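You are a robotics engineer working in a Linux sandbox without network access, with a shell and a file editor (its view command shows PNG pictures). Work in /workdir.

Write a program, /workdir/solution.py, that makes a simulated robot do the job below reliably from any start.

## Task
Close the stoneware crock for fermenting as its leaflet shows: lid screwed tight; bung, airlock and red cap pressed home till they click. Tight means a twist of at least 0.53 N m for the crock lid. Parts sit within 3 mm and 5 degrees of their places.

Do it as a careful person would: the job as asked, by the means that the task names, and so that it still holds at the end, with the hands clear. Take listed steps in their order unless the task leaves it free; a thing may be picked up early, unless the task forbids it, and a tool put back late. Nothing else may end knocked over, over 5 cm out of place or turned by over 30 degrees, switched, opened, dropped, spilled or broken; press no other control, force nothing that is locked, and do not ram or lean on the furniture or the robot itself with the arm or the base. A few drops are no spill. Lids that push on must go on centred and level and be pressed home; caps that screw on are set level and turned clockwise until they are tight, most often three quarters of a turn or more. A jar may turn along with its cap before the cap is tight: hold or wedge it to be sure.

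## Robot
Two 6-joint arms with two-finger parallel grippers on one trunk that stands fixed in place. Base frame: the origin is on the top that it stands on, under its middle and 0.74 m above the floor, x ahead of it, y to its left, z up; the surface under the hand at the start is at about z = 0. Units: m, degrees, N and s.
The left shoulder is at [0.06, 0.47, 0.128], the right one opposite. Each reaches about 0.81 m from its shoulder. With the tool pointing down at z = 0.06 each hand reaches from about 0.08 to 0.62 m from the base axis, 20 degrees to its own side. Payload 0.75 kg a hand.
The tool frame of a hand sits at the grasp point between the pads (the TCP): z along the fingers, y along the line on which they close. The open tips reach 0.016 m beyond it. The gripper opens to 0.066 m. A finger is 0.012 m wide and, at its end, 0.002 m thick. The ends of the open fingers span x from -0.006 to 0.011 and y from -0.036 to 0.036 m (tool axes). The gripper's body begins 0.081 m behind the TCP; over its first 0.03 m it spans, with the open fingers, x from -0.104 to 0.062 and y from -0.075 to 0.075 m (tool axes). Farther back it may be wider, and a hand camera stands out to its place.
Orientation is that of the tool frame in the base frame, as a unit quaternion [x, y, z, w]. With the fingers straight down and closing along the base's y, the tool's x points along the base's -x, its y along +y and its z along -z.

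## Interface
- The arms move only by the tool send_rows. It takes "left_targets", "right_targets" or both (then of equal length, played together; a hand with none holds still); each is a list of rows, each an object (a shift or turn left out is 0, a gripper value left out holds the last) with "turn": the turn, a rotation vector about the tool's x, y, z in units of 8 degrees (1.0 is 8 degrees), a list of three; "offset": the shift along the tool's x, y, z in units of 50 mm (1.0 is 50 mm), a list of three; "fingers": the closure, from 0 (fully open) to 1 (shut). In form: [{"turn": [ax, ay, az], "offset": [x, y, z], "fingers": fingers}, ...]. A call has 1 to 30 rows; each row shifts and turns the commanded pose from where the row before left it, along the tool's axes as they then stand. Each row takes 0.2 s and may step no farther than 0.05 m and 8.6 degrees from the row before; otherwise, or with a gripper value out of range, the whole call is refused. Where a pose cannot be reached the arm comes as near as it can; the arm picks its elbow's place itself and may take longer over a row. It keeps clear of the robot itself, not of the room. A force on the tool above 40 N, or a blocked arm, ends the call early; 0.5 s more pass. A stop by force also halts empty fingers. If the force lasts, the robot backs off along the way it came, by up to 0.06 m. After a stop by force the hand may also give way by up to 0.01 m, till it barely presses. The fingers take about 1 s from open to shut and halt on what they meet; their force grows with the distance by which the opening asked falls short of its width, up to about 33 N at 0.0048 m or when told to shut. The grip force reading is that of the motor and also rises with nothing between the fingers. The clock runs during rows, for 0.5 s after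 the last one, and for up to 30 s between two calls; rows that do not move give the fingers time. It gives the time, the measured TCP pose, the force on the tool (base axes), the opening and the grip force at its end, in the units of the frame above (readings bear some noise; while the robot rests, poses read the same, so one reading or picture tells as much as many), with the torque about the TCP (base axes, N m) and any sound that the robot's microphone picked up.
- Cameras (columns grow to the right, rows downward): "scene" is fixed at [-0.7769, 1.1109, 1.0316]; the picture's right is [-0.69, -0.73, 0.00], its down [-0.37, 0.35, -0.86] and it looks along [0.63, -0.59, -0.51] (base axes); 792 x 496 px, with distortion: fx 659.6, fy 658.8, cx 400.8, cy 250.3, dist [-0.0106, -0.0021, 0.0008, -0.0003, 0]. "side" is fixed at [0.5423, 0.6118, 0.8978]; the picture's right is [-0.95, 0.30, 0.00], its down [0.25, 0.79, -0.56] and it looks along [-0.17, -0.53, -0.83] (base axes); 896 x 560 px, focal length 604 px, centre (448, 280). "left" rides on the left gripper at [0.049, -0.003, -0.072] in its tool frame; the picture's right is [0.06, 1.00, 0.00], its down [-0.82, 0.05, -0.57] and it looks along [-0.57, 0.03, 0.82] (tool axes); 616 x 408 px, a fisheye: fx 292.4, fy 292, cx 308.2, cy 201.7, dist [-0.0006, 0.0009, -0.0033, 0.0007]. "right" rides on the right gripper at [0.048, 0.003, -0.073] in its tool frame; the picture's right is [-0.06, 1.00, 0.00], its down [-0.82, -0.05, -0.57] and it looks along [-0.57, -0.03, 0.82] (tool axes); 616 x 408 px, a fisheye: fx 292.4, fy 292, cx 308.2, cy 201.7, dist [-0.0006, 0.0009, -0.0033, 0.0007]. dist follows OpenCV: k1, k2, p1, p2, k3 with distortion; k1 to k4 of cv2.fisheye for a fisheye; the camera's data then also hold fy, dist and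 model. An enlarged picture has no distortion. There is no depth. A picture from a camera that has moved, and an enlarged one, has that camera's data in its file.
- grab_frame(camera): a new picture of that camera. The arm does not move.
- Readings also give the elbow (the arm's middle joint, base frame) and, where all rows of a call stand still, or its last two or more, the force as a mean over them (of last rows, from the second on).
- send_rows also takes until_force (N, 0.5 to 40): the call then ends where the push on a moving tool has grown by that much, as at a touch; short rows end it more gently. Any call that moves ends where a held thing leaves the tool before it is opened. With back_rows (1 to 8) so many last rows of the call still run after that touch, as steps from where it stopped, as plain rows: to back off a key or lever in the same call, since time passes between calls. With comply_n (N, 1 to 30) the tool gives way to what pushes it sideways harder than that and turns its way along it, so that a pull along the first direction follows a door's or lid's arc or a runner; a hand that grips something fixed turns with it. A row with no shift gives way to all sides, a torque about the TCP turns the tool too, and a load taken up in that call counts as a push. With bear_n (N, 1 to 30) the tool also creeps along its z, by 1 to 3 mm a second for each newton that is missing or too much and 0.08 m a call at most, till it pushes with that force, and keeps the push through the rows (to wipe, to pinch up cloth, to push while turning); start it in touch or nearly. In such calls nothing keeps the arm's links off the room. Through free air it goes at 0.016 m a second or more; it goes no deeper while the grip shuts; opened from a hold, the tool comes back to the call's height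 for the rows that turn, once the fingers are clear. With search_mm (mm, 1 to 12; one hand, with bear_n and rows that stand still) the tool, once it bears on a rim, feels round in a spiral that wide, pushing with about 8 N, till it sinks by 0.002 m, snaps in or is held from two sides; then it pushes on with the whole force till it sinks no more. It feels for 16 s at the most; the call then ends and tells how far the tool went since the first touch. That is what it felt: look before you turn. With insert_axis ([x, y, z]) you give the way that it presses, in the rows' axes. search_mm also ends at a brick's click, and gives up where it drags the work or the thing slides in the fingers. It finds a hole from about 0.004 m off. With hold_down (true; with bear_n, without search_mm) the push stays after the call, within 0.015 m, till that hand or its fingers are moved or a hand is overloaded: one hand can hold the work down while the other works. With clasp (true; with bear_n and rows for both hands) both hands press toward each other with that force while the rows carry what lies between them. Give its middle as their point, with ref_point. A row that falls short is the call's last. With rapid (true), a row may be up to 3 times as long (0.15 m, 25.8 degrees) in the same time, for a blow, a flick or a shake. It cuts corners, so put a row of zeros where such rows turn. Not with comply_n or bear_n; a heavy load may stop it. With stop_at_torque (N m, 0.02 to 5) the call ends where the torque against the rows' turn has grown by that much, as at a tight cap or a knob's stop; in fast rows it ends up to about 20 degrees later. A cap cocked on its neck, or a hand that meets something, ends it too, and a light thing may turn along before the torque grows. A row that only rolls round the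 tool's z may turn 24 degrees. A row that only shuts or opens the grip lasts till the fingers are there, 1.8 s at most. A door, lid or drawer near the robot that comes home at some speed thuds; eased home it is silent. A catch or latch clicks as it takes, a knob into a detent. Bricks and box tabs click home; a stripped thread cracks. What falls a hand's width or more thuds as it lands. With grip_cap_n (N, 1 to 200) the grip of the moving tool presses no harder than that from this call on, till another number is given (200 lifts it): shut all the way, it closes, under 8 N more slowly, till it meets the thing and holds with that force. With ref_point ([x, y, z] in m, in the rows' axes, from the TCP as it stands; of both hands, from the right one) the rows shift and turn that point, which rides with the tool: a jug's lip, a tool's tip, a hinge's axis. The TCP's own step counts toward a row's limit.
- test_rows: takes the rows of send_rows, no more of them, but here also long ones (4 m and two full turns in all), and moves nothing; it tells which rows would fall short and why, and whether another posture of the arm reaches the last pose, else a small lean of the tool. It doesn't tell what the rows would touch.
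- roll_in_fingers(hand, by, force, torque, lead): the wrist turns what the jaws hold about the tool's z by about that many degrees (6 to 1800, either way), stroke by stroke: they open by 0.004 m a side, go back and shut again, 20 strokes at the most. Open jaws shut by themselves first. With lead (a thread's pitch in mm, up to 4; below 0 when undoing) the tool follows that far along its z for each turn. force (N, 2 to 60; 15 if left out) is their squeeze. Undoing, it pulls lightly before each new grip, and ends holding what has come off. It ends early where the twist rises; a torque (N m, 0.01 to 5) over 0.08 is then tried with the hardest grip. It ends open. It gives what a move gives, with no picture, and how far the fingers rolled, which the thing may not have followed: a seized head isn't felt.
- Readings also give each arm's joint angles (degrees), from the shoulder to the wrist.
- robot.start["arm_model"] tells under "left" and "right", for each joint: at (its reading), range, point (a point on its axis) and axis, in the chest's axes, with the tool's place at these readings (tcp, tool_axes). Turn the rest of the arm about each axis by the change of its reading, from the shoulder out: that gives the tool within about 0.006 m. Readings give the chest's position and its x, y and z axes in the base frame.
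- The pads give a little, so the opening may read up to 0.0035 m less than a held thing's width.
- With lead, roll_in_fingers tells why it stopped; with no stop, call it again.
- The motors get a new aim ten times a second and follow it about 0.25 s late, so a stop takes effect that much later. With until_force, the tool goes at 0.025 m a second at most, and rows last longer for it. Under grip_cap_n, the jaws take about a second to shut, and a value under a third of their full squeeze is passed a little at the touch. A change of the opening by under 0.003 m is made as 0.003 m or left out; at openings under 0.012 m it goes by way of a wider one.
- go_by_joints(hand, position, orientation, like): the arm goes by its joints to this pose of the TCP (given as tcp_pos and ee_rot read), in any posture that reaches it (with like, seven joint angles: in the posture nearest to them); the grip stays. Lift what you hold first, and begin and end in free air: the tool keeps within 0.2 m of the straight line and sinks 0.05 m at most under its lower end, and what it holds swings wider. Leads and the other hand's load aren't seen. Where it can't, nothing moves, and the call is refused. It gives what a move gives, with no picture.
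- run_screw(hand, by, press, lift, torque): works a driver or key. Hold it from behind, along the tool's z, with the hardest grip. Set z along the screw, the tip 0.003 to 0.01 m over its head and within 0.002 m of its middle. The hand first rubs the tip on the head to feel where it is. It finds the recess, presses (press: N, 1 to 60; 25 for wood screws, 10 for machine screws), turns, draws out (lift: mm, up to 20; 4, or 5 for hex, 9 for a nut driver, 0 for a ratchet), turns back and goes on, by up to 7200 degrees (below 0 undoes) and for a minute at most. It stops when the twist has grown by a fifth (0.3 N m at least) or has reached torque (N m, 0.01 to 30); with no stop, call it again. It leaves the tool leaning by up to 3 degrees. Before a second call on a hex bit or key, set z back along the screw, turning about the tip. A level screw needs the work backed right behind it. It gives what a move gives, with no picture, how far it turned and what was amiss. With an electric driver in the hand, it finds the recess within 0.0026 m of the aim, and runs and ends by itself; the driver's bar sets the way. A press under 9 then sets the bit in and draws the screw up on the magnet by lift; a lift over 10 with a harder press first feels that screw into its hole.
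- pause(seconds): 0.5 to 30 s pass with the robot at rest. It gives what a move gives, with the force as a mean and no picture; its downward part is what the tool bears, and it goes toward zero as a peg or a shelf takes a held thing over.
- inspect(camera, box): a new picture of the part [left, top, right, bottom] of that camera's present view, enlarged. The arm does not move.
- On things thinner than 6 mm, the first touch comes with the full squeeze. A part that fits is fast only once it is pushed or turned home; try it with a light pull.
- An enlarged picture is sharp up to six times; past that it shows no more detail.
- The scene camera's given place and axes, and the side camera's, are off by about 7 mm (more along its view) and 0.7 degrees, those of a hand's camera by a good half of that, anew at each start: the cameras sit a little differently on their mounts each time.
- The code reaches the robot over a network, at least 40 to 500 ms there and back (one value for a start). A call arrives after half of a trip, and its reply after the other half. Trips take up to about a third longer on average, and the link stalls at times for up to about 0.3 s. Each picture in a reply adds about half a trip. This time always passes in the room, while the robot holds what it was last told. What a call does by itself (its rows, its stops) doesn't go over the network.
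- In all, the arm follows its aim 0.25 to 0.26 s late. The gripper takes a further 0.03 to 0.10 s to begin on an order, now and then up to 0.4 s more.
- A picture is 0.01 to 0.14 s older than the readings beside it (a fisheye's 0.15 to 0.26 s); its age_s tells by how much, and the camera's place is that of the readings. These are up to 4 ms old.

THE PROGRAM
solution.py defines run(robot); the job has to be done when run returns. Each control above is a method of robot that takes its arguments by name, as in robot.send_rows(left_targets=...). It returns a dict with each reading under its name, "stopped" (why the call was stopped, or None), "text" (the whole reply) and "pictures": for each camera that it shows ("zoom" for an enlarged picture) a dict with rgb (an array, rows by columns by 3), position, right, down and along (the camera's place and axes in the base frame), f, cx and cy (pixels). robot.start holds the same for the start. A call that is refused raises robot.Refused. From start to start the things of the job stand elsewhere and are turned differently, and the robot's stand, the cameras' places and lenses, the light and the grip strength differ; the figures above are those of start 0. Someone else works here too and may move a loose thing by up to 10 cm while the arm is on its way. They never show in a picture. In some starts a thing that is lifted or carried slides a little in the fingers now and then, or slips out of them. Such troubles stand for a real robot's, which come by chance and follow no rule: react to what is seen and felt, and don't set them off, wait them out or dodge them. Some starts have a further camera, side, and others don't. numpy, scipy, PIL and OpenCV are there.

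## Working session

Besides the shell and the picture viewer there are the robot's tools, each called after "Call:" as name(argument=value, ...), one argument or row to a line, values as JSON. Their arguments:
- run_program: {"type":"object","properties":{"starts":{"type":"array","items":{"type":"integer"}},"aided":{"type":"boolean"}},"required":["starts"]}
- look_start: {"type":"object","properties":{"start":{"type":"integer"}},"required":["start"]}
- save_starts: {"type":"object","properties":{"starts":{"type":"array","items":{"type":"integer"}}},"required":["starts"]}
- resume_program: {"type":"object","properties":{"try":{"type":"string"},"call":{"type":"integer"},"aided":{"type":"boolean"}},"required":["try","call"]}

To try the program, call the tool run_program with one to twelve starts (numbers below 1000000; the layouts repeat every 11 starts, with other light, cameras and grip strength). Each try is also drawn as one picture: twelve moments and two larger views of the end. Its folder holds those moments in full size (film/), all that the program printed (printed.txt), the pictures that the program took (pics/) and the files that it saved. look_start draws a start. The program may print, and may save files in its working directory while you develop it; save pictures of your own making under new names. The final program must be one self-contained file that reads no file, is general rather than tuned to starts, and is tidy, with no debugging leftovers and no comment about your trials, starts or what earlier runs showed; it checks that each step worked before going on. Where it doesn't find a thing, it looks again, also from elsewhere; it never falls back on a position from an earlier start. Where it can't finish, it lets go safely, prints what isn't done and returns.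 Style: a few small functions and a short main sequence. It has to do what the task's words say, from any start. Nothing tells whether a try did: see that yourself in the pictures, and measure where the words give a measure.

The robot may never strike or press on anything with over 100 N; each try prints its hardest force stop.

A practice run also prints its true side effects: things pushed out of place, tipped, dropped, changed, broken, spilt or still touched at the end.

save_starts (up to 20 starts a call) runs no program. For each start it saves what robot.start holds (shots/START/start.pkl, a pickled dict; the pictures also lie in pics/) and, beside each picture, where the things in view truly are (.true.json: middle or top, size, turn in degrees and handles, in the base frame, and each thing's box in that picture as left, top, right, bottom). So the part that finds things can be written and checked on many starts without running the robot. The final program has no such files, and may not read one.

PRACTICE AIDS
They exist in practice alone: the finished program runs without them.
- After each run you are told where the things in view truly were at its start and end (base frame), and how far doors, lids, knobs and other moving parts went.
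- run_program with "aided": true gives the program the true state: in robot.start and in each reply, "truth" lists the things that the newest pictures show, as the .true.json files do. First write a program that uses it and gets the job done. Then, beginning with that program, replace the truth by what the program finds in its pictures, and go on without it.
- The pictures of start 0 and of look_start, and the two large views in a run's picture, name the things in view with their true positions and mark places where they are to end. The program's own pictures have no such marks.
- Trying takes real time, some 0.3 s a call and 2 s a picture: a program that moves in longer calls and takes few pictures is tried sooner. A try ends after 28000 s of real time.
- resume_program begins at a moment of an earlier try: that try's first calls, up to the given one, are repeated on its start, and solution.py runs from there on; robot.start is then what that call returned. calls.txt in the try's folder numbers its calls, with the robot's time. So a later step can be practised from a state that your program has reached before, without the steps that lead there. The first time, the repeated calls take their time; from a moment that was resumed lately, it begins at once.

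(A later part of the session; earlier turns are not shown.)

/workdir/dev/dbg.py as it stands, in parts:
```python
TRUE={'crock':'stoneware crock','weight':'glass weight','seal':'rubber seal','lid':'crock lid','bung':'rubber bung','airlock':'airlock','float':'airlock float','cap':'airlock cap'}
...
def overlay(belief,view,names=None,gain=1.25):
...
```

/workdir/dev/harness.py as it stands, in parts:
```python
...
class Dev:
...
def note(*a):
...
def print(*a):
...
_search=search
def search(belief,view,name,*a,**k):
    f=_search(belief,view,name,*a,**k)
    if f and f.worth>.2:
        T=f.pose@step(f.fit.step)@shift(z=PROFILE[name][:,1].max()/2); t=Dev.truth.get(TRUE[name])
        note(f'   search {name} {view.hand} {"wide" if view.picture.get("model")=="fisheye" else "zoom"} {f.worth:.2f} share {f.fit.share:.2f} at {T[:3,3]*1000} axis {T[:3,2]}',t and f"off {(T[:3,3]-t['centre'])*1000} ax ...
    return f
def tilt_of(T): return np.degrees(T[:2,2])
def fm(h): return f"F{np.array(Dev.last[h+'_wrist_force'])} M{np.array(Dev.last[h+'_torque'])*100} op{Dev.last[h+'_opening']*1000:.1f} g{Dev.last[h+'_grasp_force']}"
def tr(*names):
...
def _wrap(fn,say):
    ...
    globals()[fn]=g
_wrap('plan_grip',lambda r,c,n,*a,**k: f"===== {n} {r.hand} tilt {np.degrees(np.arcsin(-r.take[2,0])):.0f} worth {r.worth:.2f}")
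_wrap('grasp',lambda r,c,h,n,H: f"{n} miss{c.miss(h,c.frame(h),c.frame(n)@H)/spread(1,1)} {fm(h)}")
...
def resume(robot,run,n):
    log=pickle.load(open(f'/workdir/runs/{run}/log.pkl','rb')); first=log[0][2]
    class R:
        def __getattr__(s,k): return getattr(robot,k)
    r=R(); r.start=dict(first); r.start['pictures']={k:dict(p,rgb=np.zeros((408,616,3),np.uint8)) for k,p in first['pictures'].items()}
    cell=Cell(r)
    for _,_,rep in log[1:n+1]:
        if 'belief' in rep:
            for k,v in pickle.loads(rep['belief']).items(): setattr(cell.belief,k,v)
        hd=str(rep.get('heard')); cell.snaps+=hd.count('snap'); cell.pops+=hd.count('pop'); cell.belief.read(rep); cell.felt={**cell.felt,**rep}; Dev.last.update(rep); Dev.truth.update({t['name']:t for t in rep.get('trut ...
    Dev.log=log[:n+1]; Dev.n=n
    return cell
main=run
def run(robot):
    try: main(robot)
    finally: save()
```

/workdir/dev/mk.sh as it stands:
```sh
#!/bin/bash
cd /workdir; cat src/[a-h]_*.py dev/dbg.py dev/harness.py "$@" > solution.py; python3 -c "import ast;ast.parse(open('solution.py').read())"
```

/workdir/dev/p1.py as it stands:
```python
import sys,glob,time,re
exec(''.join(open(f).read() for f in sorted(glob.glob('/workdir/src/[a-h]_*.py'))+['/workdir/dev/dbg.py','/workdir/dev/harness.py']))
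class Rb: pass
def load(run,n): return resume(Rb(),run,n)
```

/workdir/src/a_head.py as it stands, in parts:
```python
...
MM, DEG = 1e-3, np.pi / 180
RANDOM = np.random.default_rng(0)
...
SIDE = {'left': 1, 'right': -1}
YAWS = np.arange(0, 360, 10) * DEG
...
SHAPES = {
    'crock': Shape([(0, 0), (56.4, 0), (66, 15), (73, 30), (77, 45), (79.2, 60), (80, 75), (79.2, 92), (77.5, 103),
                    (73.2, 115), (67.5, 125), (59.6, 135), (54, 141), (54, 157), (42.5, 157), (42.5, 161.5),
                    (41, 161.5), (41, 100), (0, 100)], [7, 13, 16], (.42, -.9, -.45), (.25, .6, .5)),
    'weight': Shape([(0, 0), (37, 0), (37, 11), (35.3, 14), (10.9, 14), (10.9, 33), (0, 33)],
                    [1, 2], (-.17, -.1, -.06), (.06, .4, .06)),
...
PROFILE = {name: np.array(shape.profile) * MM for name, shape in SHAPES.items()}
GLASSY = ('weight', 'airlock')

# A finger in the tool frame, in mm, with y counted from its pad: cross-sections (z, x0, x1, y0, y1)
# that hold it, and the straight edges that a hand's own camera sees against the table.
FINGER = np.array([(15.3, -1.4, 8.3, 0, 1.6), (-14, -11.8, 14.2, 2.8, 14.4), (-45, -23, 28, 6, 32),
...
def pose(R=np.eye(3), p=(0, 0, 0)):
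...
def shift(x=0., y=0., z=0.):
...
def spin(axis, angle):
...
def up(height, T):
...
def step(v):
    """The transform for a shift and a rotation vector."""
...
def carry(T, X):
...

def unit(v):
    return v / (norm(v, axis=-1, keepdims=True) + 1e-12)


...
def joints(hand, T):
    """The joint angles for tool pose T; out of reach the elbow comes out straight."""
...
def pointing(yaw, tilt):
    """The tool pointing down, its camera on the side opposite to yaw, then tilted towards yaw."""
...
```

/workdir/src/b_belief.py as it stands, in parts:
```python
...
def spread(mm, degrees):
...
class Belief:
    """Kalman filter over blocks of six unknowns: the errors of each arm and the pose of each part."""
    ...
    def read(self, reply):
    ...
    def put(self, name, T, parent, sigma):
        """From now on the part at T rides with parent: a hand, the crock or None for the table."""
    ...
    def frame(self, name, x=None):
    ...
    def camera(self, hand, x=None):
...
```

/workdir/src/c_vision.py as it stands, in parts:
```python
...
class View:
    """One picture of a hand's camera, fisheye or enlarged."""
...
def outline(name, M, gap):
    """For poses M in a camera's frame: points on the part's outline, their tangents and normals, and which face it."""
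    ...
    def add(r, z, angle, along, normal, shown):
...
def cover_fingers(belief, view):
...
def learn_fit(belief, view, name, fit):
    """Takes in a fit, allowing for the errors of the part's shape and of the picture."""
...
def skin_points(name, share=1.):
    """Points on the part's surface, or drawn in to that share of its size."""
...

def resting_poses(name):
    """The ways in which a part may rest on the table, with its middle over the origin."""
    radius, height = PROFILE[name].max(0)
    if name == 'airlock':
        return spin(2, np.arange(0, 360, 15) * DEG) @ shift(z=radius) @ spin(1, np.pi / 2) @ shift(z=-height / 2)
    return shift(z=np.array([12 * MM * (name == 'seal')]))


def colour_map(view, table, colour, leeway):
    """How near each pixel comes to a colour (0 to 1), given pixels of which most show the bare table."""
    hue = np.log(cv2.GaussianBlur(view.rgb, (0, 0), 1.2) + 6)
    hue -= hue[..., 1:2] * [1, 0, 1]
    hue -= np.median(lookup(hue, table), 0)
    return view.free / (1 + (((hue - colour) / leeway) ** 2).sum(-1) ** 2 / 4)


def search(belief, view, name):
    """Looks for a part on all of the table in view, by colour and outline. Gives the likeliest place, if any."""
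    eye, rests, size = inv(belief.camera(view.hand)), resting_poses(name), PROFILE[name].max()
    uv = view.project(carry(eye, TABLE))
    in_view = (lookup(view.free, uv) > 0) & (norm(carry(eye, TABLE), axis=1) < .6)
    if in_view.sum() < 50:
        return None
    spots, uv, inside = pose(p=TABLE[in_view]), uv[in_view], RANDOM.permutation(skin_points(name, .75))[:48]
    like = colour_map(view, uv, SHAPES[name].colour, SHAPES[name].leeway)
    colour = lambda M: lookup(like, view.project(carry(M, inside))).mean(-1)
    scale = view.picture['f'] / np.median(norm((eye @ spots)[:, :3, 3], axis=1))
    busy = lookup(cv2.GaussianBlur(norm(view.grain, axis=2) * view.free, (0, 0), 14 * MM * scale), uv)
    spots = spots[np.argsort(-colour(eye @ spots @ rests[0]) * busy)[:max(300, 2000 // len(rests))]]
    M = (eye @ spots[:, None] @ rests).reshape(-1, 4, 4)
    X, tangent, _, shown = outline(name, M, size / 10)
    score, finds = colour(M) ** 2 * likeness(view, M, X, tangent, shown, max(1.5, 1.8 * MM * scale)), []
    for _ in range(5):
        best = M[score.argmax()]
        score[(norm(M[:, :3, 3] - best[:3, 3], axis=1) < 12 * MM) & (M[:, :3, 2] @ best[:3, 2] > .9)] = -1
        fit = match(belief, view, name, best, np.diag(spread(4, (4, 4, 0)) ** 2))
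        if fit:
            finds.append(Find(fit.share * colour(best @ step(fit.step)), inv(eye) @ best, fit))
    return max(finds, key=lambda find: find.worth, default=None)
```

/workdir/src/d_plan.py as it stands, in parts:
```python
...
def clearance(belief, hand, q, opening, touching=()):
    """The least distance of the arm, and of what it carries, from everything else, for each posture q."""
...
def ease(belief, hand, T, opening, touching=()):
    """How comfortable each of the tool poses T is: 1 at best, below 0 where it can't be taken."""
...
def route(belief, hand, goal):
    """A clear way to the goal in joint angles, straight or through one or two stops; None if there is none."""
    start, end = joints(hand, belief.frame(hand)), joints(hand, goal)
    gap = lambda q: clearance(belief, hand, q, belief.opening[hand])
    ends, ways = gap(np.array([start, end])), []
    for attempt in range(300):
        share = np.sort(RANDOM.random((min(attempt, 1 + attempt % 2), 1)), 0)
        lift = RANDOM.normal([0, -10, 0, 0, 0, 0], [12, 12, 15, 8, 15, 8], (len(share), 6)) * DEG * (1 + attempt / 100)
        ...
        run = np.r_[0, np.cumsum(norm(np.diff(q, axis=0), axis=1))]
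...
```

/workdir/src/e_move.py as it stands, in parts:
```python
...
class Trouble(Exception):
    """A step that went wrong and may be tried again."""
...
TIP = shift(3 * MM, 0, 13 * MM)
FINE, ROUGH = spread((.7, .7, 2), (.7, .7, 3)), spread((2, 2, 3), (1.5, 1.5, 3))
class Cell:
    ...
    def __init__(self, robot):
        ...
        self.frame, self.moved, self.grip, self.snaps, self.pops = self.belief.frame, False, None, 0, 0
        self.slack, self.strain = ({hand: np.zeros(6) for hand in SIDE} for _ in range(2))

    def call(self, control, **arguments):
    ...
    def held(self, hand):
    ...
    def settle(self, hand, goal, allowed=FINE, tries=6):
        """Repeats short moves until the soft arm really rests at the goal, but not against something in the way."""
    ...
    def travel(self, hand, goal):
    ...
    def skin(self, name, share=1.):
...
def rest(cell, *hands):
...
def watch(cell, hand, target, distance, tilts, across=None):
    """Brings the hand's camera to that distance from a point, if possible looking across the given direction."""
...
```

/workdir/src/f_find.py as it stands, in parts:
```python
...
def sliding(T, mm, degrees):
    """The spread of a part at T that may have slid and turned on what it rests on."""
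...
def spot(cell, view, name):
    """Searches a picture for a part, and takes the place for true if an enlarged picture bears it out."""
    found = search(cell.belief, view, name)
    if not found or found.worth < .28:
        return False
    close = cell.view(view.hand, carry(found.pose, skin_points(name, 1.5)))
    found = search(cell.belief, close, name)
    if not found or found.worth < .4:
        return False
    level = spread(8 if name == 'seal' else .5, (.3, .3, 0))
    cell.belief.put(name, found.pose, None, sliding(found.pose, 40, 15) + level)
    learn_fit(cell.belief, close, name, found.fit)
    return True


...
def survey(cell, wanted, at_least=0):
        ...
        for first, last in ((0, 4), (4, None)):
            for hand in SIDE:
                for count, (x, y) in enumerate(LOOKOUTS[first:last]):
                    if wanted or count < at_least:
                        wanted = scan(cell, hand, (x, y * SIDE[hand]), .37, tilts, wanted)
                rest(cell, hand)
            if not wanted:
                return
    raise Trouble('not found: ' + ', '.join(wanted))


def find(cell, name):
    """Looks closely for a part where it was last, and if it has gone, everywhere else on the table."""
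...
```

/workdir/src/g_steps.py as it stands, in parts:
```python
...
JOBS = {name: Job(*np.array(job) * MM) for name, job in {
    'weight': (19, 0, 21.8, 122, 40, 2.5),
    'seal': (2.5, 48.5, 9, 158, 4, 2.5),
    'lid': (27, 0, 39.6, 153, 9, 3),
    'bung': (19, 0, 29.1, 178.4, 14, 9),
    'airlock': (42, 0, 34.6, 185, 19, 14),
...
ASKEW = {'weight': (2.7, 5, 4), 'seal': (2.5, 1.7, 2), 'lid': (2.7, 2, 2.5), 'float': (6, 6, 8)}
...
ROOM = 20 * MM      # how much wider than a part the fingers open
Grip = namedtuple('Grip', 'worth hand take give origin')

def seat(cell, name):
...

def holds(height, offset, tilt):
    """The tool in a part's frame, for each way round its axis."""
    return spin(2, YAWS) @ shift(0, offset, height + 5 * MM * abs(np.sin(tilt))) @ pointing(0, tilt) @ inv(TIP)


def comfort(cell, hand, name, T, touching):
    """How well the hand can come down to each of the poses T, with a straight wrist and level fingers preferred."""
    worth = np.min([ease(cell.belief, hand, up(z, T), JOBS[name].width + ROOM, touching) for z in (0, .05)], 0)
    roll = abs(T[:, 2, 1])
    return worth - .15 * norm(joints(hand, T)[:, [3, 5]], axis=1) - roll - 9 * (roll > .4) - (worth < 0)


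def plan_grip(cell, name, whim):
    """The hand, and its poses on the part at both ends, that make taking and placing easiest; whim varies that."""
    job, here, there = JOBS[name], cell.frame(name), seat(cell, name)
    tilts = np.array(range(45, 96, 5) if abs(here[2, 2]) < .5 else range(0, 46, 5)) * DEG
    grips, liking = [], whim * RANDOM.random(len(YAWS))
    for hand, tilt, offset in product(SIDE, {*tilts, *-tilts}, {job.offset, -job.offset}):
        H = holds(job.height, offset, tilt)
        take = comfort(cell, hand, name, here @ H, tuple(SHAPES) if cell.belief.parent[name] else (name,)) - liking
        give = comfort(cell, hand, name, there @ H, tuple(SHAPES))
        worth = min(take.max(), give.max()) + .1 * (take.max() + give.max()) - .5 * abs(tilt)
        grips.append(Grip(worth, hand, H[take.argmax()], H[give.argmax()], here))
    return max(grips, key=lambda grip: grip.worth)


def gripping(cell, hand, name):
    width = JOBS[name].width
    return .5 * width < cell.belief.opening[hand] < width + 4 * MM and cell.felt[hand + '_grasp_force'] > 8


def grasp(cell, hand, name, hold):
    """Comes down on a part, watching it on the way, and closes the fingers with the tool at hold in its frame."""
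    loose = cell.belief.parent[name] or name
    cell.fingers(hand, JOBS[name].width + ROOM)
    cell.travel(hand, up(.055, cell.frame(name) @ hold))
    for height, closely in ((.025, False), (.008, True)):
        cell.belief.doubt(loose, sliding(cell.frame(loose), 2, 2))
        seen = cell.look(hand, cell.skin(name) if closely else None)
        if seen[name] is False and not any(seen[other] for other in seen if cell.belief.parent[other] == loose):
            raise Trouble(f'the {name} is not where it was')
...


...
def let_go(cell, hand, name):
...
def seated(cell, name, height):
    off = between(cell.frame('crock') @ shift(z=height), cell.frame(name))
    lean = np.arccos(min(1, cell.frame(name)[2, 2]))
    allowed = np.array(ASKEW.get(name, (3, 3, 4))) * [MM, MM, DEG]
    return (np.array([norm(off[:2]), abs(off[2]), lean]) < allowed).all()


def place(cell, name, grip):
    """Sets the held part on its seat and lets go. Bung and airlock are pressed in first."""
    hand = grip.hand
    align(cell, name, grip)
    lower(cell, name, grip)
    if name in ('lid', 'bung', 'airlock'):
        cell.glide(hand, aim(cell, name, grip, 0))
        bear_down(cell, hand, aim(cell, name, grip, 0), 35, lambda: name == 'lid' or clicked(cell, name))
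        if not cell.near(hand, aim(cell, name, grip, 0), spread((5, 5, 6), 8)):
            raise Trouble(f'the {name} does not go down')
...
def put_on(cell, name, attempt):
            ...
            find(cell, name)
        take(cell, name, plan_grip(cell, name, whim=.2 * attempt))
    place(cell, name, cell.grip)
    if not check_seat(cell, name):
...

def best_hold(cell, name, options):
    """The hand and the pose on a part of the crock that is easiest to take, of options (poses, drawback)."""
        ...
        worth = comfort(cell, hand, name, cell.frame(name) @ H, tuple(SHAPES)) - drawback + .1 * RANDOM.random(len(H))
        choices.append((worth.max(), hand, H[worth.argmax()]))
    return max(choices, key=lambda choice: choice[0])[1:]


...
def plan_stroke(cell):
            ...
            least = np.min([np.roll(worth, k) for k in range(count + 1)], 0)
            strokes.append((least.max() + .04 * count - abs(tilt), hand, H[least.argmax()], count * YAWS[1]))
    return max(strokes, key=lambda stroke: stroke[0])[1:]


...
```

```bash
cd /workdir && cp -r src src_v1 && python3 - <<'EOF'
import re
def sub(path, old, new):
    s=open(path).read(); assert s.count(old)==1,(path,old,s.count(old)); open(path,'w').write(s.replace(old,new))
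sub('src/a_head.py', """GLASSY = ('weight', 'airlock')
""", """GLASSY = ('weight', 'airlock')
# How far a part's axis leans (degrees) as it is laid out, and in the other ways that it may come to rest.
LEANS = {**dict.fromkeys(SHAPES, (0,)), 'bung': (0, 62, 90, 180), 'airlock': (90,), 'float': (0, 90)}
""")
sub('src/a_head.py', """def unit(v):""", """def lean_of(T):
    return np.arccos(np.clip(T[2, 2], -1, 1))


def unit(v):""")
s=open('src/c_vision.py').read()
a=s.index('def resting_poses'); b=s.index('def colour_map')
s=s[:a]+'''def resting_poses(name, lean):
    """The poses in which a part rests with that lean and its middle over the origin. The seal lies on a rack."""
    T = spin(1, lean * DEG) @ shift(z=-PROFILE[name][:, 1].max() / 2)
    T = up(12 * MM * (name == 'seal') - carry(T, skin_points(name))[:, 2].min(), T)
    return spin(2, np.arange(0, 360, 15 if lean % 180 else 360) * DEG) @ T


'''+s[b:]
s=s.replace('''def search(belief, view, name):
    """Looks for a part on all of the table in view, by colour and outline. Gives the likeliest place, if any."""
    eye, rests, size = inv(belief.camera(view.hand)), resting_poses(name), PROFILE[name].max()''','''def search(belief, view, name, lean):
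    """Looks for a part on all of the table in view, by colour and outline. Gives the likeliest places."""
    eye, rests, size = inv(belief.camera(view.hand)), resting_poses(name, lean), PROFILE[name].max()''')
s=s.replace('''    if in_view.sum() < 50:
        return None''','''    if in_view.sum() < 50:
        return []''')
s=s.replace('''    return max(finds, key=lambda find: find.worth, default=None)''','''    return finds''')
open('src/c_vision.py','w').write(s)

sub('src/f_find.py','''    found = search(cell.belief, view, name)
    if not found or found.worth < .28:
        return False
    close = cell.view(view.hand, carry(found.pose, skin_points(name, 1.5)))
    found = search(cell.belief, close, name)
    if not found or found.worth < .4:
        return False
    level = spread(8 if name == 'seal' else .5, (.3, .3, 0))
    cell.belief.put(name, found.pose, None, sliding(found.pose, 40, 15) + level)
    learn_fit(cell.belief, close, name, found.fit)
    return True
''','''    leans = LEANS[name] if name in cell.handled else LEANS[name][:1]
    found = best([find for lean in leans for find in search(cell.belief, view, name, lean)], .28)
    if found:
        view = cell.view(view.hand, carry(found.pose, skin_points(name, 1.5)))
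        found = best([find for lean in leans for find in search(cell.belief, view, name, lean)], .4)
    if found:
        level = spread(8 if name == 'seal' else .5, np.array([1, 1, 0]) * (3 if name in cell.handled else .3))
        cell.belief.put(name, found.pose, None, sliding(found.pose, 40, 15) + level)
        learn_fit(cell.belief, view, name, found.fit)
        cell.homes.setdefault(name, shift(*cell.skin(name).mean(0)[:2]))
    return bool(found)
''')
sub('src/a_head.py', """def unit(v):""", '''def best(options, least=-np.inf):
    """The option of most worth, or None if none is worth more than the least."""
    return max((option for option in options if option.worth > least), key=lambda option: option.worth, default=None)


def unit(v):''')
sub('src/e_move.py','''        self.slack, self.strain = ''','''        self.homes, self.handled = {}, set()
        self.slack, self.strain = ''')
sub('src/d_plan.py','''    for attempt in range(300):''','''    for attempt in range(300 if ends[1] > -.01 else 0):''')

s=open('src/g_steps.py').read()
a=s.index('def holds'); b=s.index('def gripping')
s=s[:a]+'''def holds(height, offset, tilt):
    """The tool in a part's frame, for each way round its axis. Tilted fingers take less deep a hold."""
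    height += 5 * MM * abs(np.sin(tilt)) * (1 if abs(tilt) < 120 * DEG else -1)
    return spin(2, YAWS) @ shift(0, offset, height) @ pointing(0, tilt) @ inv(TIP)


def comfort(cell, hand, name, T, touching):
    """How well the hand can come down to each of the poses T, with a straight wrist and level fingers preferred."""
    worth = np.min([ease(cell.belief, hand, up(z, T), JOBS[name].width + ROOM, touching) for z in (0, .05)], 0)
    roll = abs(T[:, 2, 1])
    return np.where((worth > 0) & (roll < .4), worth - .15 * norm(joints(hand, T)[:, [3, 5]], axis=1) - roll, -np.inf)


def plan_grip(cell, name, origin, goal, whim=0.):
    """The hand, and its poses on the part at both ends, that make moving it easiest; whim varies that."""
    job, grips, liking = JOBS[name], [], whim * RANDOM.random(len(YAWS))
    tilts = [tilt for tilt in np.arange(-135, 136, 5) * DEG
             if abs(abs(tilt) - lean_of(origin)) < 49 * DEG and abs(tilt) < lean_of(goal) + 96 * DEG]
    for hand, tilt, offset in product(SIDE, tilts, {job.offset, -job.offset}):
        H = holds(job.height, offset, tilt)
        take = comfort(cell, hand, name, origin @ H, tuple(SHAPES) if cell.belief.parent[name] else (name,)) - liking
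        give = comfort(cell, hand, name, goal @ H, tuple(SHAPES))
        worth = min(take.max(), give.max()) + .1 * (take.max() + give.max()) - .5 * abs(tilt)
        grips.append(Grip(worth, hand, H[take.argmax()], H[give.argmax()], origin, None))
    return best(grips)


def plan_stopover(cell, name):
    """For a part that lies awkwardly: a grip to lay it on a free place, from where it can be taken to its seat."""
    free = [other for other in ('weight', 'lid') if cell.belief.parent.get(other) == 'crock'] + [name]
    stops = np.concatenate([cell.homes[other] @ resting_poses(name, lean) for other in free for lean in LEANS[name]])
    grips = []
    for stop in RANDOM.permutation(stops)[:60]:
        first = plan_grip(cell, name, cell.frame(name), stop)
        second = first and plan_grip(cell, name, stop, seat(cell, name))
        if second:
            grips.append(first._replace(worth=min(first.worth, second.worth), stop=stop))
    if not grips:
        raise Trouble(f'no hand can take the {name}')
    return best(grips)


'''+s[b:]
open('src/g_steps.py','w').write(s)
sub('src/g_steps.py',"'worth hand take give origin')","'worth hand take give origin stop')")
sub('src/g_steps.py','''    loose = cell.belief.parent[name] or name
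''','''    loose = cell.belief.parent[name] or name
    cell.handled.add(name)
''')
sub('src/g_steps.py','''    lean = np.arccos(min(1, cell.frame(name)[2, 2]))
    allowed = np.array(ASKEW.get(name, (3, 3, 4))) * [MM, MM, DEG]
    return (np.array([norm(off[:2]), abs(off[2]), lean]) < allowed).all()
''','''    allowed = np.array(ASKEW.get(name, (3, 3, 4))) * [MM, MM, DEG]
    return (np.array([norm(off[:2]), abs(off[2]), lean_of(cell.frame(name))]) < allowed).all()


def set_down(cell, name, tool):
    """Lays the held part on the table with the tool at that pose."""
    hand = cell.grip.hand
    cell.travel(hand, up(.05, tool))
    cell.settle(hand, up(8 * MM, tool), ROUGH, 2)
    cell.settle(hand, tool, ROUGH, 3)
    cell.belief.put(name, cell.frame(name), None, spread(3, 3))
    let_go(cell, hand, name)
''')
sub('src/g_steps.py','''        take(cell, name, plan_grip(cell, name, whim=.2 * attempt))
''','''        grip = plan_grip(cell, name, cell.frame(name), seat(cell, name), whim=.2 * attempt)
        take(cell, name, grip or plan_stopover(cell, name))
    if cell.grip.stop is not None:
        set_down(cell, name, cell.grip.stop @ cell.grip.give)
        raise Trouble(f'the {name} lay awkwardly and has to be taken anew')
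''')
sub('src/g_steps.py','''        choices.append((worth.max(), hand, H[worth.argmax()]))
    return max(choices, key=lambda choice: choice[0])[1:]
''','''        choices.append(Hold(worth.max(), hand, H[worth.argmax()], 0))
    if not best(choices):
        raise Trouble(f'no hand can get at the {name}')
    return best(choices)[1:3]
''')
sub('src/g_steps.py','''def best_hold(''','''Hold = namedtuple('Hold', 'worth hand tool stroke')


def best_hold(''')
sub('src/g_steps.py','''            strokes.append((least.max() + .04 * count - abs(tilt), hand, H[least.argmax()], count * YAWS[1]))
    return max(strokes, key=lambda stroke: stroke[0])[1:]
''','''            if least.max() > 0:
                strokes.append(Hold(least.max() + .04 * count - abs(tilt), hand, H[least.argmax()], count * YAWS[1]))
    if not strokes:
        raise Trouble('no hand can turn the lid')
    return best(strokes)[1:]
''')
sub('src/h_main.py','''    for hand in SIDE:
        name = cell.held(hand)
        if name:
            goal = cell.grip.origin @ inv(cell.frame(name)) @ cell.frame(hand)
            cell.travel(hand, up(.05, goal))
            cell.settle(hand, up(2 * MM, goal), ROUGH)
            cell.belief.put(name, cell.frame(name), None, spread(3, 3))
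            let_go(cell, hand, name)
''','''    for name in filter(None, map(cell.held, SIDE)):
        set_down(cell, name, cell.grip.origin @ cell.grip.take)
''')
sub('src/h_main.py','tries=5','tries=6')

sub('dev/harness.py','''def search(belief,view,name,*a,**k):
    f=_search(belief,view,name,*a,**k)
    if f and f.worth>.2:''','''def search(belief,view,name,lean):
    fs=_search(belief,view,name,lean); f=best(fs)
    if f and f.worth>.2:''')
sub('dev/harness.py',"note(f'   search {name} {view.hand}","note(f'   search {name} {lean} {view.hand}")
sub('dev/harness.py','''[:3,2]:.1f}")
    return f
''','''[:3,2]:.1f}")
    return fs
''')
sub('dev/harness.py','''_wrap('plan_grip',lambda r,c,n,*a,**k: f"===== {n} {r.hand} tilt {np.degrees(np.arcsin(-r.take[2,0])):.0f} worth {r.worth:.2f}")''',
'''_take=take
def take(c,n,r):
    note('plan_grip',f"===== {n} {r.hand} tilt {np.degrees(np.arctan2(-r.take[2,0],-r.take[2,2])):.0f} worth {r.worth:.2f}",'' if r.stop is None else f'STOP {r.stop[:3,3]*1000} axis {r.stop[:3,2]}'); return _take(c,n,r)
_route=route
def route(b,h,goal):
    e=clearance(b,h,joints(h,goal)[None],b.opening[h])[0]
    if e<0: note('TIGHT GOAL',h,round(e*1000,1))
    return _route(b,h,goal)
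_wrap('set_down',lambda r,c,n,T: f"{tr(n)}")''')
sub('dev/harness.py','''    Dev.log=log[:n+1]; Dev.n=n
''','''    Dev.log=log[:n+1]; Dev.n=n
    for k in SHAPES:
        t=next((t for _,_,rep in log for t in rep.get('truth',[]) if t['name']==TRUE[k]),None)
        if t: cell.homes[k]=shift(*t['centre'][:2])
''')
EOF
cat > dev/e17.py <<'EOF'
RUN,CALL='029_start30',38
def shots(cell,name,tag,n=4):
    out=[]
    for k in range(n):
        place=cell.skin(name).mean(0); h='left' if place[1]>0 else 'right'
        try: watch(cell,h,(*place[:2],0),(.25,.2)[k//2%2],((10,20,30),(35,45))[k%2],unit(RANDOM.normal(0,1,3))*3)
        except Trouble: continue
        T=cell.frame(name); par=cell.belief.parent.pop(name)
        w=cell.view(h); z=cell.view(h,carry(T,skin_points(name,1.8)))
        cell.belief.parent[name]=par
        out.append(dict(tag=tag,name=name,T=T,truth=Dev.truth[TRUE[name]],hand=h,wide=w.picture,zoom=z.picture,belief=pickle.dumps({k:getattr(cell.belief,k) for k in vars(cell.belief)})))
    rest(cell,*SIDE); pickle.dump(out,open(f'shots_{name}_{tag}.pkl','wb'))
def lay(cell,name,lean):
    stops=cell.homes[name]@resting_poses(name,lean)
    gs=[(plan_grip(cell,name,cell.frame(name),s),s) for s in stops[::2]]
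    g,s=max([x for x in gs if x[0]],key=lambda x:x[0].worth)
    take(cell,name,g._replace(stop=s)); set_down(cell,name,s@g.give); rest(cell,*SIDE)
    cell.call('grab_frame',camera='scene'); builtins.print(Dev.n,name,lean,Dev.truth[TRUE[name]])
def main(robot):
    cell=resume(robot,RUN,CALL); rest(cell,*SIDE)
    shots(cell,'bung','up'); lay(cell,'bung',90); shots(cell,'bung','90'); 
    shots(cell,'float','up'); lay(cell,'float',90); shots(cell,'float','90')
    find(cell,'bung'); lay(cell,'bung',180); shots(cell,'bung','180')
    find(cell,'bung'); lay(cell,'bung',62); shots(cell,'bung','62')
EOF
dev/mk.sh dev/e17.py
```

```text
(no output)
```

Call:
resume_program(
  try="029_start30",
  call=38,
  aided=true,
)

```text
start 30: the program ran to its end; ended at 425 s after 199 calls; force stops 0; side effects: none; picture: runs/031_start30/film.png
truly, at the start (base frame, m): stoneware crock middle [0.312, 0.045, 0.081], turned -92.0 degrees; glass weight middle [0.249, 0.194, 0.017], turned -98.0 degrees; rubber seal middle [0.388, 0.24, 0.015], turned -104.0 degrees; airlock float middle [0.158, 0.14, 0.015], turned 23.0 degrees; crock lid middle [0.378, -0.191, 0.022], turned -152.0 degrees; rubber bung middle [0.176, -0.17, 0.013], turned -153.0 degrees; airlock middle [0.17, -0.086, 0.017], turned -18.0 degrees; airlock cap middle [0.193, -0.333, 0.006], turned -103.0 degrees; airlock holder middle [0.25, -0.18, 0.013], turned -90.0 degrees; seal rest middle [0.388, 0.24, 0.006], turned -104.0 degrees; fermenting crock leaflet middle [0.582, 0.296, 0.133], turned -91.0 degrees; light switch rocker middle [0.684, 0.15, 0.453], turned to 7.0 degrees (shut -7.0, open 7.0)
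truly, at the end (base frame, m): stoneware crock middle [0.312, 0.045, 0.081], turned -92.0 degrees; glass weight middle [0.249, 0.194, 0.017], turned -98.0 degrees; rubber seal middle [0.388, 0.24, 0.015], turned -104.0 degrees; airlock float middle [0.162, 0.137, 0.012], turned 90.0 degrees; crock lid middle [0.378, -0.191, 0.022], turned -152.0 degrees; rubber bung middle [0.179, -0.148, 0.013], turned 33.0 degrees; airlock middle [0.17, -0.086, 0.017], turned -18.0 degrees; airlock cap middle [0.193, -0.333, 0.006], turned -103.0 degrees; airlock holder middle [0.255, -0.172, 0.013], turned -91.0 degrees; seal rest middle [0.388, 0.24, 0.006], turned -104.0 degrees; lemon quarter middle [0.171, -0.625, 0.019], turned -38.0 degrees; lemon quarter middle [0.074, -0.62, 0.019], turned -55.0 degrees; lemon board middle [0.12, -0.655, 0.005], turned -90.0 degrees; lemon quarter middle [0.163, -0.7, 0.019], turned -63.0 degrees; fermenting crock leaflet middle [0.582, 0.296, 0.133], turned -91.0 degrees
truly, parts that move: light switch rocker turns from -7 (shut) to 7 (open) degrees: 7 at the start, 7 to 7 on the way, 7 at the end
75 bung 90 {'name': 'rubber bung', 'centre': [0.172, -0.171, 0.015], 'size': [0.029, 0.029, 0.026], 'yaw': -120.0, 'tilt': 90, 'foot_top_z': [-0.005, 0.034]}
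132 float 90 {'name': 'airlock float', 'centre': [0.162, 0.137, 0.012], 'size': [0.023, 0.023, 0.03], 'yaw': 90.0, 'tilt': 90, 'foot_top_z': [-0.004, 0.027]}
175 bung 180 {'name': 'rubber bung', 'centre': [0.173, -0.173, 0.013], 'size': [0.029, 0.029, 0.026], 'yaw': -134.0, 'tilt': 180, 'foot_top_z': [0.0, 0.026]}
219 bung 62 {'name': 'rubber bung', 'centre': [0.179, -0.148, 0.013], 'size': [0.029, 0.029, 0.026], 'yaw': 33.0, 'tilt': 67, 'foot_top_z': [-0.01, 0.036]}
```

```bash
cd /workdir && sed -i "s/(0, 62, 90, 180)/(0, 67, 90, 180)/" src/a_head.py && grep -v "look\|search" runs/031_start30/notes.txt | cut -c1-200 | head -30; cat > dev/t7.py <<'EOF'
exec(open('/workdir/dev/p1.py').read())
ims=[]
for f in sorted(glob.glob('/workdir/runs/031_start30/shots_*.pkl')):
    for s in pickle.load(open(f,'rb')):
        b=Belief.__new__(Belief); vars(b).update(pickle.loads(s['belief'])); name=s['name']; del b.parent[name]
        line=f"{name} {s['tag']} t{s['truth']['tilt']}"
        for kind in ('wide','zoom'):
            v=View(s['hand'],s[kind]); cover_fingers(b,v); res=[best(_search(b,v,name,l)) for l in LEANS[name]]
            line+=f' | {kind} '+' '.join(f'{l}:{r.worth:.2f}/{r.fit.share:.2f}' if r else '-' for l,r in zip(LEANS[name],res))
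        r=best(res); T=r.pose@step(r.fit.step); line+=f" -> lean {lean_of(T)/DEG:.0f} dot {T[:3,2]@s['T'][:3,2]:.2f}"
        builtins.print(line,flush=True)
        b.put(name,T,None,spread(1,1)); ims.append(cv2.resize(overlay(b,v,[name]),(240,240),interpolation=cv2.INTER_AREA))
while len(ims)%8: ims.append(ims[0]*0)
cv2.imwrite('/workdir/dev/pics/m.png',np.vstack([np.hstack(ims[i:i+8]) for i in range(0,len(ims),8)]))
EOF
time python3 dev/t7.py
```

```text
[55] plan_grip ===== bung right tilt -40 worth 0.40 STOP [ 165.  -163.7   14.6] axis [ 0.9 -0.5  0. ]
[65] grasp bung miss[-0.3  1.   1.3  0.2  0.   0.5] F[-1.4 -0.8  6.6] M[13.  0. -3.] op23.3 g28.4
[68] take bel[-134.8 -215.5   61.8] tilt[0.1 1. ] | true bung[-135. -218.   59.] t1 y-151 F[ 0.1 -0.8 -4.6] M[23. -3.  2.] op23.3 g28.1
[73] let_go bung[-140. -216.   15.] t90 y-120 crock[312.  45.  81.] t0 y-92 F[ 0.7  2.3 -5.1] M[  9. -14. -12.] op49.2 g0.0
[73] set_down bung[-140. -216.   15.] t90 y-120
[110] plan_grip ===== float left tilt -45 worth 0.35 STOP [173.  140.   11.4] axis [-1.  0.  0.]
[120] grasp float miss[-0.4 -0.7  0.9 -0.4  0.2 -0.6] F[-0.7  1.6  6.6] M[-10.  12.  -7.] op21.8 g28.3
[123] take bel[-153.5   95.6   59. ] tilt[0.6 0.3] | true float[-154.   96.   61.] t1 y23 F[ 0.   0.7 -4.4] M[-16.   6.  -2.] op21.8 g27.9
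[129] let_go float[-150.   92.   12.] t90 y90 crock[312.  45.  81.] t0 y-92 F[-0.3 -4.8 -4. ] M[-6.  8. -2.] op42.9 g0.0
[129] set_down float[-150.   92.   12.] t90 y90
[155] plan_grip ===== bung right tilt -130 worth -0.59 STOP [ 176.  -170.    25.3] axis [ 0.  0. -1.]
[165] grasp bung miss[-1.8 -1.   0.4  0.2  0.2 -0. ] F[-0.9  0.   6.2] M[-5. -4.  1.] op23.3 g28.0
[168] take bel[-139.8 -218.    65.1] tilt[ 49.4 -28.9] | true bung[-139. -216.   62.] t90 y-118 F[-0.2  7.  -3.9] M[17. 12.  5.] op23.3 g28.1
[173] let_go bung[-139. -218.   13.] t180 y-134 crock[312.  45.  81.] t0 y-92 F[ 3.3  3.7 -3.7] M[  2. -10.  -8.] op49.2 g0.1
[173] set_down bung[-139. -218.   13.] t180 y-134
[198] plan_grip ===== bung right tilt 25 worth 0.68 STOP [ 176.  -181.2    7.5] axis [0.  0.9 0.5]
[208] grasp bung miss[ 0.7  0.5  1.8  0.5 -0.4  0. ] F[-0.8 -1.5  1.7] M[21.  3. 11.] op23.3 g28.4
[211] take bel[-138.9 -219.8   53.3] tilt[-0.4  0.6] | true bung[-138. -219.   62.] t179 y-133 F[ 0.7  1.  -6.9] M[17.  2. 11.] op23.3 g27.9
[216] MOVED bung [0.178, -0.162, 0.019] -> [0.179, -0.148, 0.013] tilt 67
[217] let_go bung[-133. -193.   13.] t67 y33 crock[312.  45.  81.] t0 y-92 F[-0.9  0.4 -5.4] M[24.  0.  7.] op49.2 g0.1
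[217] set_down bung[-133. -193.   13.] t67 y33
real 418 s, cpu 35 s
bung 180 t180 | wide 0:0.72/0.85 67:0.45/0.59 90:0.42/0.49 180:0.62/0.86 | zoom 0:0.80/0.95 67:0.31/0.40 90:0.31/0.36 180:0.58/0.89 -> lean 0 dot -1.00
bung 180 t180 | wide 0:0.70/0.82 67:0.48/0.56 90:0.47/0.72 180:0.69/0.93 | zoom 0:0.67/0.85 67:0.33/0.39 90:0.28/0.46 180:0.62/0.97 -> lean 1 dot -1.00
bung 180 t180 | wide 0:0.91/1.00 67:0.59/0.66 90:0.47/0.48 180:0.75/0.85 | zoom 0:0.79/0.98 67:0.26/0.30 90:0.24/0.27 180:0.78/0.97 -> lean 0 dot -1.00
bung 180 t180 | wide 0:0.80/0.90 67:0.39/0.49 90:0.43/0.61 180:0.71/0.92 | zoom 0:0.71/0.84 67:0.33/0.40 90:0.28/0.32 180:0.63/0.94 -> lean 0 dot -1.00
bung 62 t67 | wide 0:0.58/0.67 67:0.86/0.91 90:0.46/0.52 180:0.40/0.50 | zoom 0:0.45/0.58 67:0.83/0.88 90:0.39/0.40 180:0.28/0.35 -> lean 67 dot -0.62
bung 62 t67 | wide 0:0.43/0.47 67:0.76/0.82 90:0.43/0.47 180:0.30/0.33 | zoom 0:0.35/0.41 67:0.29/0.35 90:0.32/0.38 180:0.32/0.36 -> lean 5 dot 0.47
bung 62 t67 | wide 0:0.45/0.52 67:0.78/0.86 90:0.62/0.69 180:0.46/0.52 | zoom 0:0.32/0.36 67:0.84/0.91 90:0.32/0.34 180:0.30/0.32 -> lean 67 dot -0.62
bung 62 t67 | wide 0:0.51/0.56 67:0.75/0.82 90:0.44/0.50 180:0.28/0.33 | zoom 0:0.34/0.39 67:0.81/0.88 90:0.33/0.34 180:0.29/0.31 -> lean 67 dot -0.62
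bung 90 t90 | wide 0:0.32/0.36 67:0.39/0.44 90:0.74/0.84 180:0.36/0.40 | zoom 0:0.38/0.39 67:0.32/0.32 90:0.90/0.92 180:0.31/0.32 -> lean 90 dot 1.00
bung 90 t90 | wide 0:0.34/0.41 67:0.57/0.60 90:0.82/0.92 180:0.35/0.40 | zoom 0:0.29/0.38 67:0.34/0.37 90:0.84/0.94 180:0.27/0.33 -> lean 90 dot 1.00
bung 90 t90 | wide 0:0.43/0.50 67:0.90/0.94 90:0.91/0.96 180:0.35/0.38 | zoom 0:0.26/0.28 67:0.28/0.29 90:0.90/0.95 180:0.22/0.23 -> lean 90 dot 1.00
bung 90 t90 | wide 0:0.47/0.53 67:0.51/0.53 90:0.87/0.91 180:0.38/0.43 | zoom 0:0.29/0.32 67:0.33/0.35 90:0.87/0.94 180:0.27/0.29 -> lean 90 dot 1.00
bung up t0 | wide 0:0.68/0.88 67:0.50/0.60 90:0.35/0.40 180:0.43/0.62 | zoom 0:0.77/0.98 67:0.25/0.26 90:0.24/0.31 180:0.51/0.69 -> lean 0 dot 1.00
bung up t0 | wide 0:0.81/0.91 67:0.54/0.63 90:0.51/0.58 180:0.30/0.38 | zoom 0:0.69/0.92 67:0.27/0.32 90:0.27/0.30 180:0.24/0.33 -> lean 0 dot 1.00
bung up t0 | wide 0:0.88/0.97 67:0.52/0.60 90:0.36/0.48 180:0.56/0.69 | zoom 0:0.29/0.34 67:0.32/0.38 90:0.27/0.33 180:0.19/0.26 -> lean 66 dot 0.41
bung up t0 | wide 0:0.83/0.94 67:0.53/0.59 90:0.46/0.50 180:0.27/0.37 | zoom 0:0.82/0.95 67:0.27/0.30 90:0.25/0.29 180:0.23/0.25 -> lean 0 dot 1.00
float 90 t90 | wide 0:0.55/0.64 90:0.83/0.98 | zoom 0:0.43/0.52 90:0.71/0.89 -> lean 89 dot -1.00
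float 90 t90 | wide 0:0.46/0.69 90:0.66/0.96 | zoom 0:0.31/0.46 90:0.57/0.83 -> lean 92 dot 1.00
float 90 t90 | wide 0:0.33/0.50 90:0.72/0.97 | zoom 0:0.27/0.46 90:0.65/0.81 -> lean 90 dot -1.00
float 90 t90 | wide 0:0.29/0.43 90:0.72/0.95 | zoom 0:0.22/0.36 90:0.50/0.75 -> lean 91 dot 1.00
float up t0 | wide 0:0.84/0.98 90:0.33/0.40 | zoom 0:0.76/0.90 90:0.31/0.38 -> lean 0 dot 1.00
float up t0 | wide 0:0.82/0.98 90:0.53/0.67 | zoom 0:0.61/0.81 90:0.44/0.58 -> lean 2 dot 1.00
float up t0 | wide 0:0.85/0.89 90:0.20/0.36 | zoom 0:0.59/0.62 90:0.12/0.21 -> lean 0 dot 1.00
float up t0 | wide 0:0.81/0.99 90:0.43/0.53 | zoom 0:0.74/0.93 90:0.37/0.46 -> lean 0 dot 1.00
real	1m36.865s
user	1m33.981s
sys	0m2.601s
```

View /workdir/dev/pics/m.png

```text
The path /workdir/dev/pics/m.png does not exist. Please provide a valid path.
```

```bash
cd /workdir && cat dev/mont.py; ls -d pics dev/pics 2>&1; mkdir -p dev/pics; sed -i "s#f'{l}:{r.worth:.2f}/{r.fit.share:.2f}' if r#f'{l}:{r.worth:.2f}/{r.fit.share:.2f}/n{len(visible_outline(b,v,name,inv(b.camera(v.hand))@r.pose@step(r.fit.step))[0])}/z{((r.pose@step(r.fit.step))[2,3]-r.pose[2,3])*1000:.0f}' if r#; s#for kind in ('wide','zoom')#for kind in ('zoom',)#" dev/t7.py; python3 dev/t7.py
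```

```text
import sys,cv2,numpy as np,os
def mont(files,out,cols=4,w=400,h=None,gain=1):
    ims=[]
    for f in files:
        im=cv2.imread(f) if isinstance(f,str) else f
        hh=h or w
        s=min(w/im.shape[1],hh/im.shape[0]); im=cv2.resize(im,None,fx=s,fy=s,interpolation=cv2.INTER_AREA if s<1 else cv2.INTER_CUBIC)
        c=np.zeros((hh,w,3),np.uint8); c[:im.shape[0],:im.shape[1]]=np.clip(im[:hh,:w]*float(gain),0,255)
        if isinstance(f,str): cv2.putText(c,os.path.basename(f)[:-4],(3,14),0,.5,(0,255,255),1)
        ims.append(c)
    while len(ims)%cols: ims.append(np.zeros_like(ims[0]))
    cv2.imwrite(out,np.vstack([np.hstack(ims[i:i+cols]) for i in range(0,len(ims),cols)]))
if __name__=='__main__':
    mont(sys.argv[4:],'/workdir/pics/m.png',int(sys.argv[1]),int(sys.argv[2]),int(sys.argv[3]))
def scatter(series,title,ylim=None,w=300,h=220,line=False):
    im=np.full((h,w,3),255,np.uint8); xs=np.concatenate([s[0] for s in series]); ys=np.concatenate([s[1] for s in series])
    x0,x1=xs.min(),xs.max()+1e-9; y0,y1=ylim or (ys.min(),ys.max()+1e-9)
    f=lambda x,y:(int(8+(x-x0)/(x1-x0)*(w-16)),int(h-14-(y-y0)/(y1-y0)*(h-30)))
    cv2.line(im,f(x0,0),f(x1,0),(200,200,200)); cv2.line(im,f(0,y0),f(0,y1),(200,200,200)); cv2.rectangle(im,(0,0),(w-1,h-1),(0,0,0))
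    for (X,Y),c in zip(series,[(255,0,0),(0,0,255),(0,160,0),(200,0,200),(0,160,220),(0,0,0),(160,160,0)]*3):
        for x,y in zip(X,Y): cv2.circle(im,f(x,y),2,c,-1)
        if line: cv2.polylines(im,[np.array([f(x,y) for x,y in zip(X,Y)])],False,c)
    cv2.putText(im,f'{title} x {x0:.3g}..{x1:.3g} y {y0:.3g}..{y1:.3g}',(3,12),0,.38,(0,0,0)); return im
ls: cannot access 'dev/pics': No such file or directory
pics
bung 180 t180 | zoom 0:0.73/0.95/n175/z-9 67:0.31/0.39/n227/z2 90:0.27/0.35/n267/z-5 180:0.56/0.89/n311/z5 -> lean 0 dot -1.00
bung 180 t180 | zoom 0:0.64/0.85/n199/z-9 67:0.36/0.45/n195/z1 90:0.31/0.48/n220/z-1 180:0.57/0.97/n281/z4 -> lean 1 dot -1.00
bung 180 t180 | zoom 0:0.74/0.98/n203/z-10 67:0.28/0.31/n275/z-5 90:0.28/0.30/n302/z-9 180:0.79/0.97/n367/z4 -> lean 180 dot 1.00
bung 180 t180 | zoom 0:0.75/0.84/n230/z-11 67:0.27/0.31/n213/z-0 90:0.29/0.35/n347/z6 180:0.70/0.94/n341/z3 -> lean 0 dot -1.00
bung 62 t67 | zoom 0:0.49/0.60/n206/z-1 67:0.83/0.88/n206/z5 90:0.35/0.38/n223/z-3 180:0.29/0.37/n280/z-6 -> lean 67 dot -0.62
bung 62 t67 | zoom 0:0.32/0.40/n197/z-15 67:0.75/0.89/n233/z6 90:0.30/0.35/n244/z3 180:0.31/0.35/n289/z1 -> lean 67 dot -0.62
bung 62 t67 | zoom 0:0.36/0.40/n202/z4 67:0.88/0.91/n245/z5 90:0.30/0.33/n270/z5 180:0.25/0.27/n319/z3 -> lean 67 dot -0.62
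bung 62 t67 | zoom 0:0.33/0.39/n245/z10 67:0.80/0.88/n238/z5 90:0.30/0.34/n247/z-3 180:0.21/0.23/n304/z-2 -> lean 67 dot -0.62
bung 90 t90 | zoom 0:0.25/0.26/n162/z-12 67:0.28/0.30/n224/z-4 90:0.90/0.92/n251/z5 180:0.26/0.28/n276/z6 -> lean 90 dot 1.00
bung 90 t90 | zoom 0:0.29/0.37/n190/z8 67:0.31/0.34/n221/z10 90:0.84/0.94/n246/z4 180:0.28/0.33/n282/z-6 -> lean 90 dot 1.00
bung 90 t90 | zoom 0:0.28/0.28/n185/z-6 67:0.25/0.26/n236/z-12 90:0.91/0.95/n284/z3 180:0.28/0.29/n315/z2 -> lean 90 dot 1.00
bung 90 t90 | zoom 0:0.26/0.28/n202/z-18 67:0.30/0.31/n227/z-4 90:0.87/0.94/n337/z2 180:0.31/0.33/n312/z-19 -> lean 90 dot 1.00
bung up t0 | zoom 0:0.72/0.98/n176/z7 67:0.26/0.32/n224/z2 90:0.22/0.24/n232/z-7 180:0.30/0.39/n318/z14 -> lean 0 dot 1.00
bung up t0 | zoom 0:0.72/0.92/n224/z5 67:0.26/0.33/n220/z-3 90:0.32/0.36/n237/z-3 180:0.23/0.31/n295/z0 -> lean 0 dot 1.00
bung up t0 | zoom 0:0.86/0.99/n237/z5 67:0.27/0.30/n243/z-12 90:0.23/0.25/n305/z-0 180:0.35/0.44/n435/z17 -> lean 0 dot 1.00
bung up t0 | zoom 0:0.83/0.95/n263/z4 67:0.34/0.40/n230/z2 90:0.28/0.33/n336/z-3 180:0.28/0.31/n323/z-4 -> lean 0 dot 1.00
float 90 t90 | zoom 0:0.43/0.53/n163/z-0 90:0.71/0.89/n190/z-1 -> lean 91 dot 1.00
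float 90 t90 | zoom 0:0.30/0.46/n191/z0 90:0.57/0.83/n187/z-1 -> lean 92 dot 1.00
float 90 t90 | zoom 0:0.29/0.54/n173/z7 90:0.66/0.83/n190/z-2 -> lean 89 dot 1.00
float 90 t90 | zoom 0:0.29/0.43/n190/z-3 90:0.50/0.75/n156/z-2 -> lean 89 dot -1.00
float up t0 | zoom 0:0.77/0.91/n194/z-1 90:0.34/0.44/n202/z-4 -> lean 0 dot 1.00
float up t0 | zoom 0:0.72/0.96/n190/z-3 90:0.32/0.42/n191/z1 -> lean 0 dot 1.00
float up t0 | zoom 0:0.86/0.91/n225/z-1 90:0.13/0.26/n192/z-1 -> lean 0 dot 1.00
float up t0 | zoom 0:0.74/0.93/n202/z-1 90:0.36/0.45/n218/z-3 -> lean 0 dot 1.00
```

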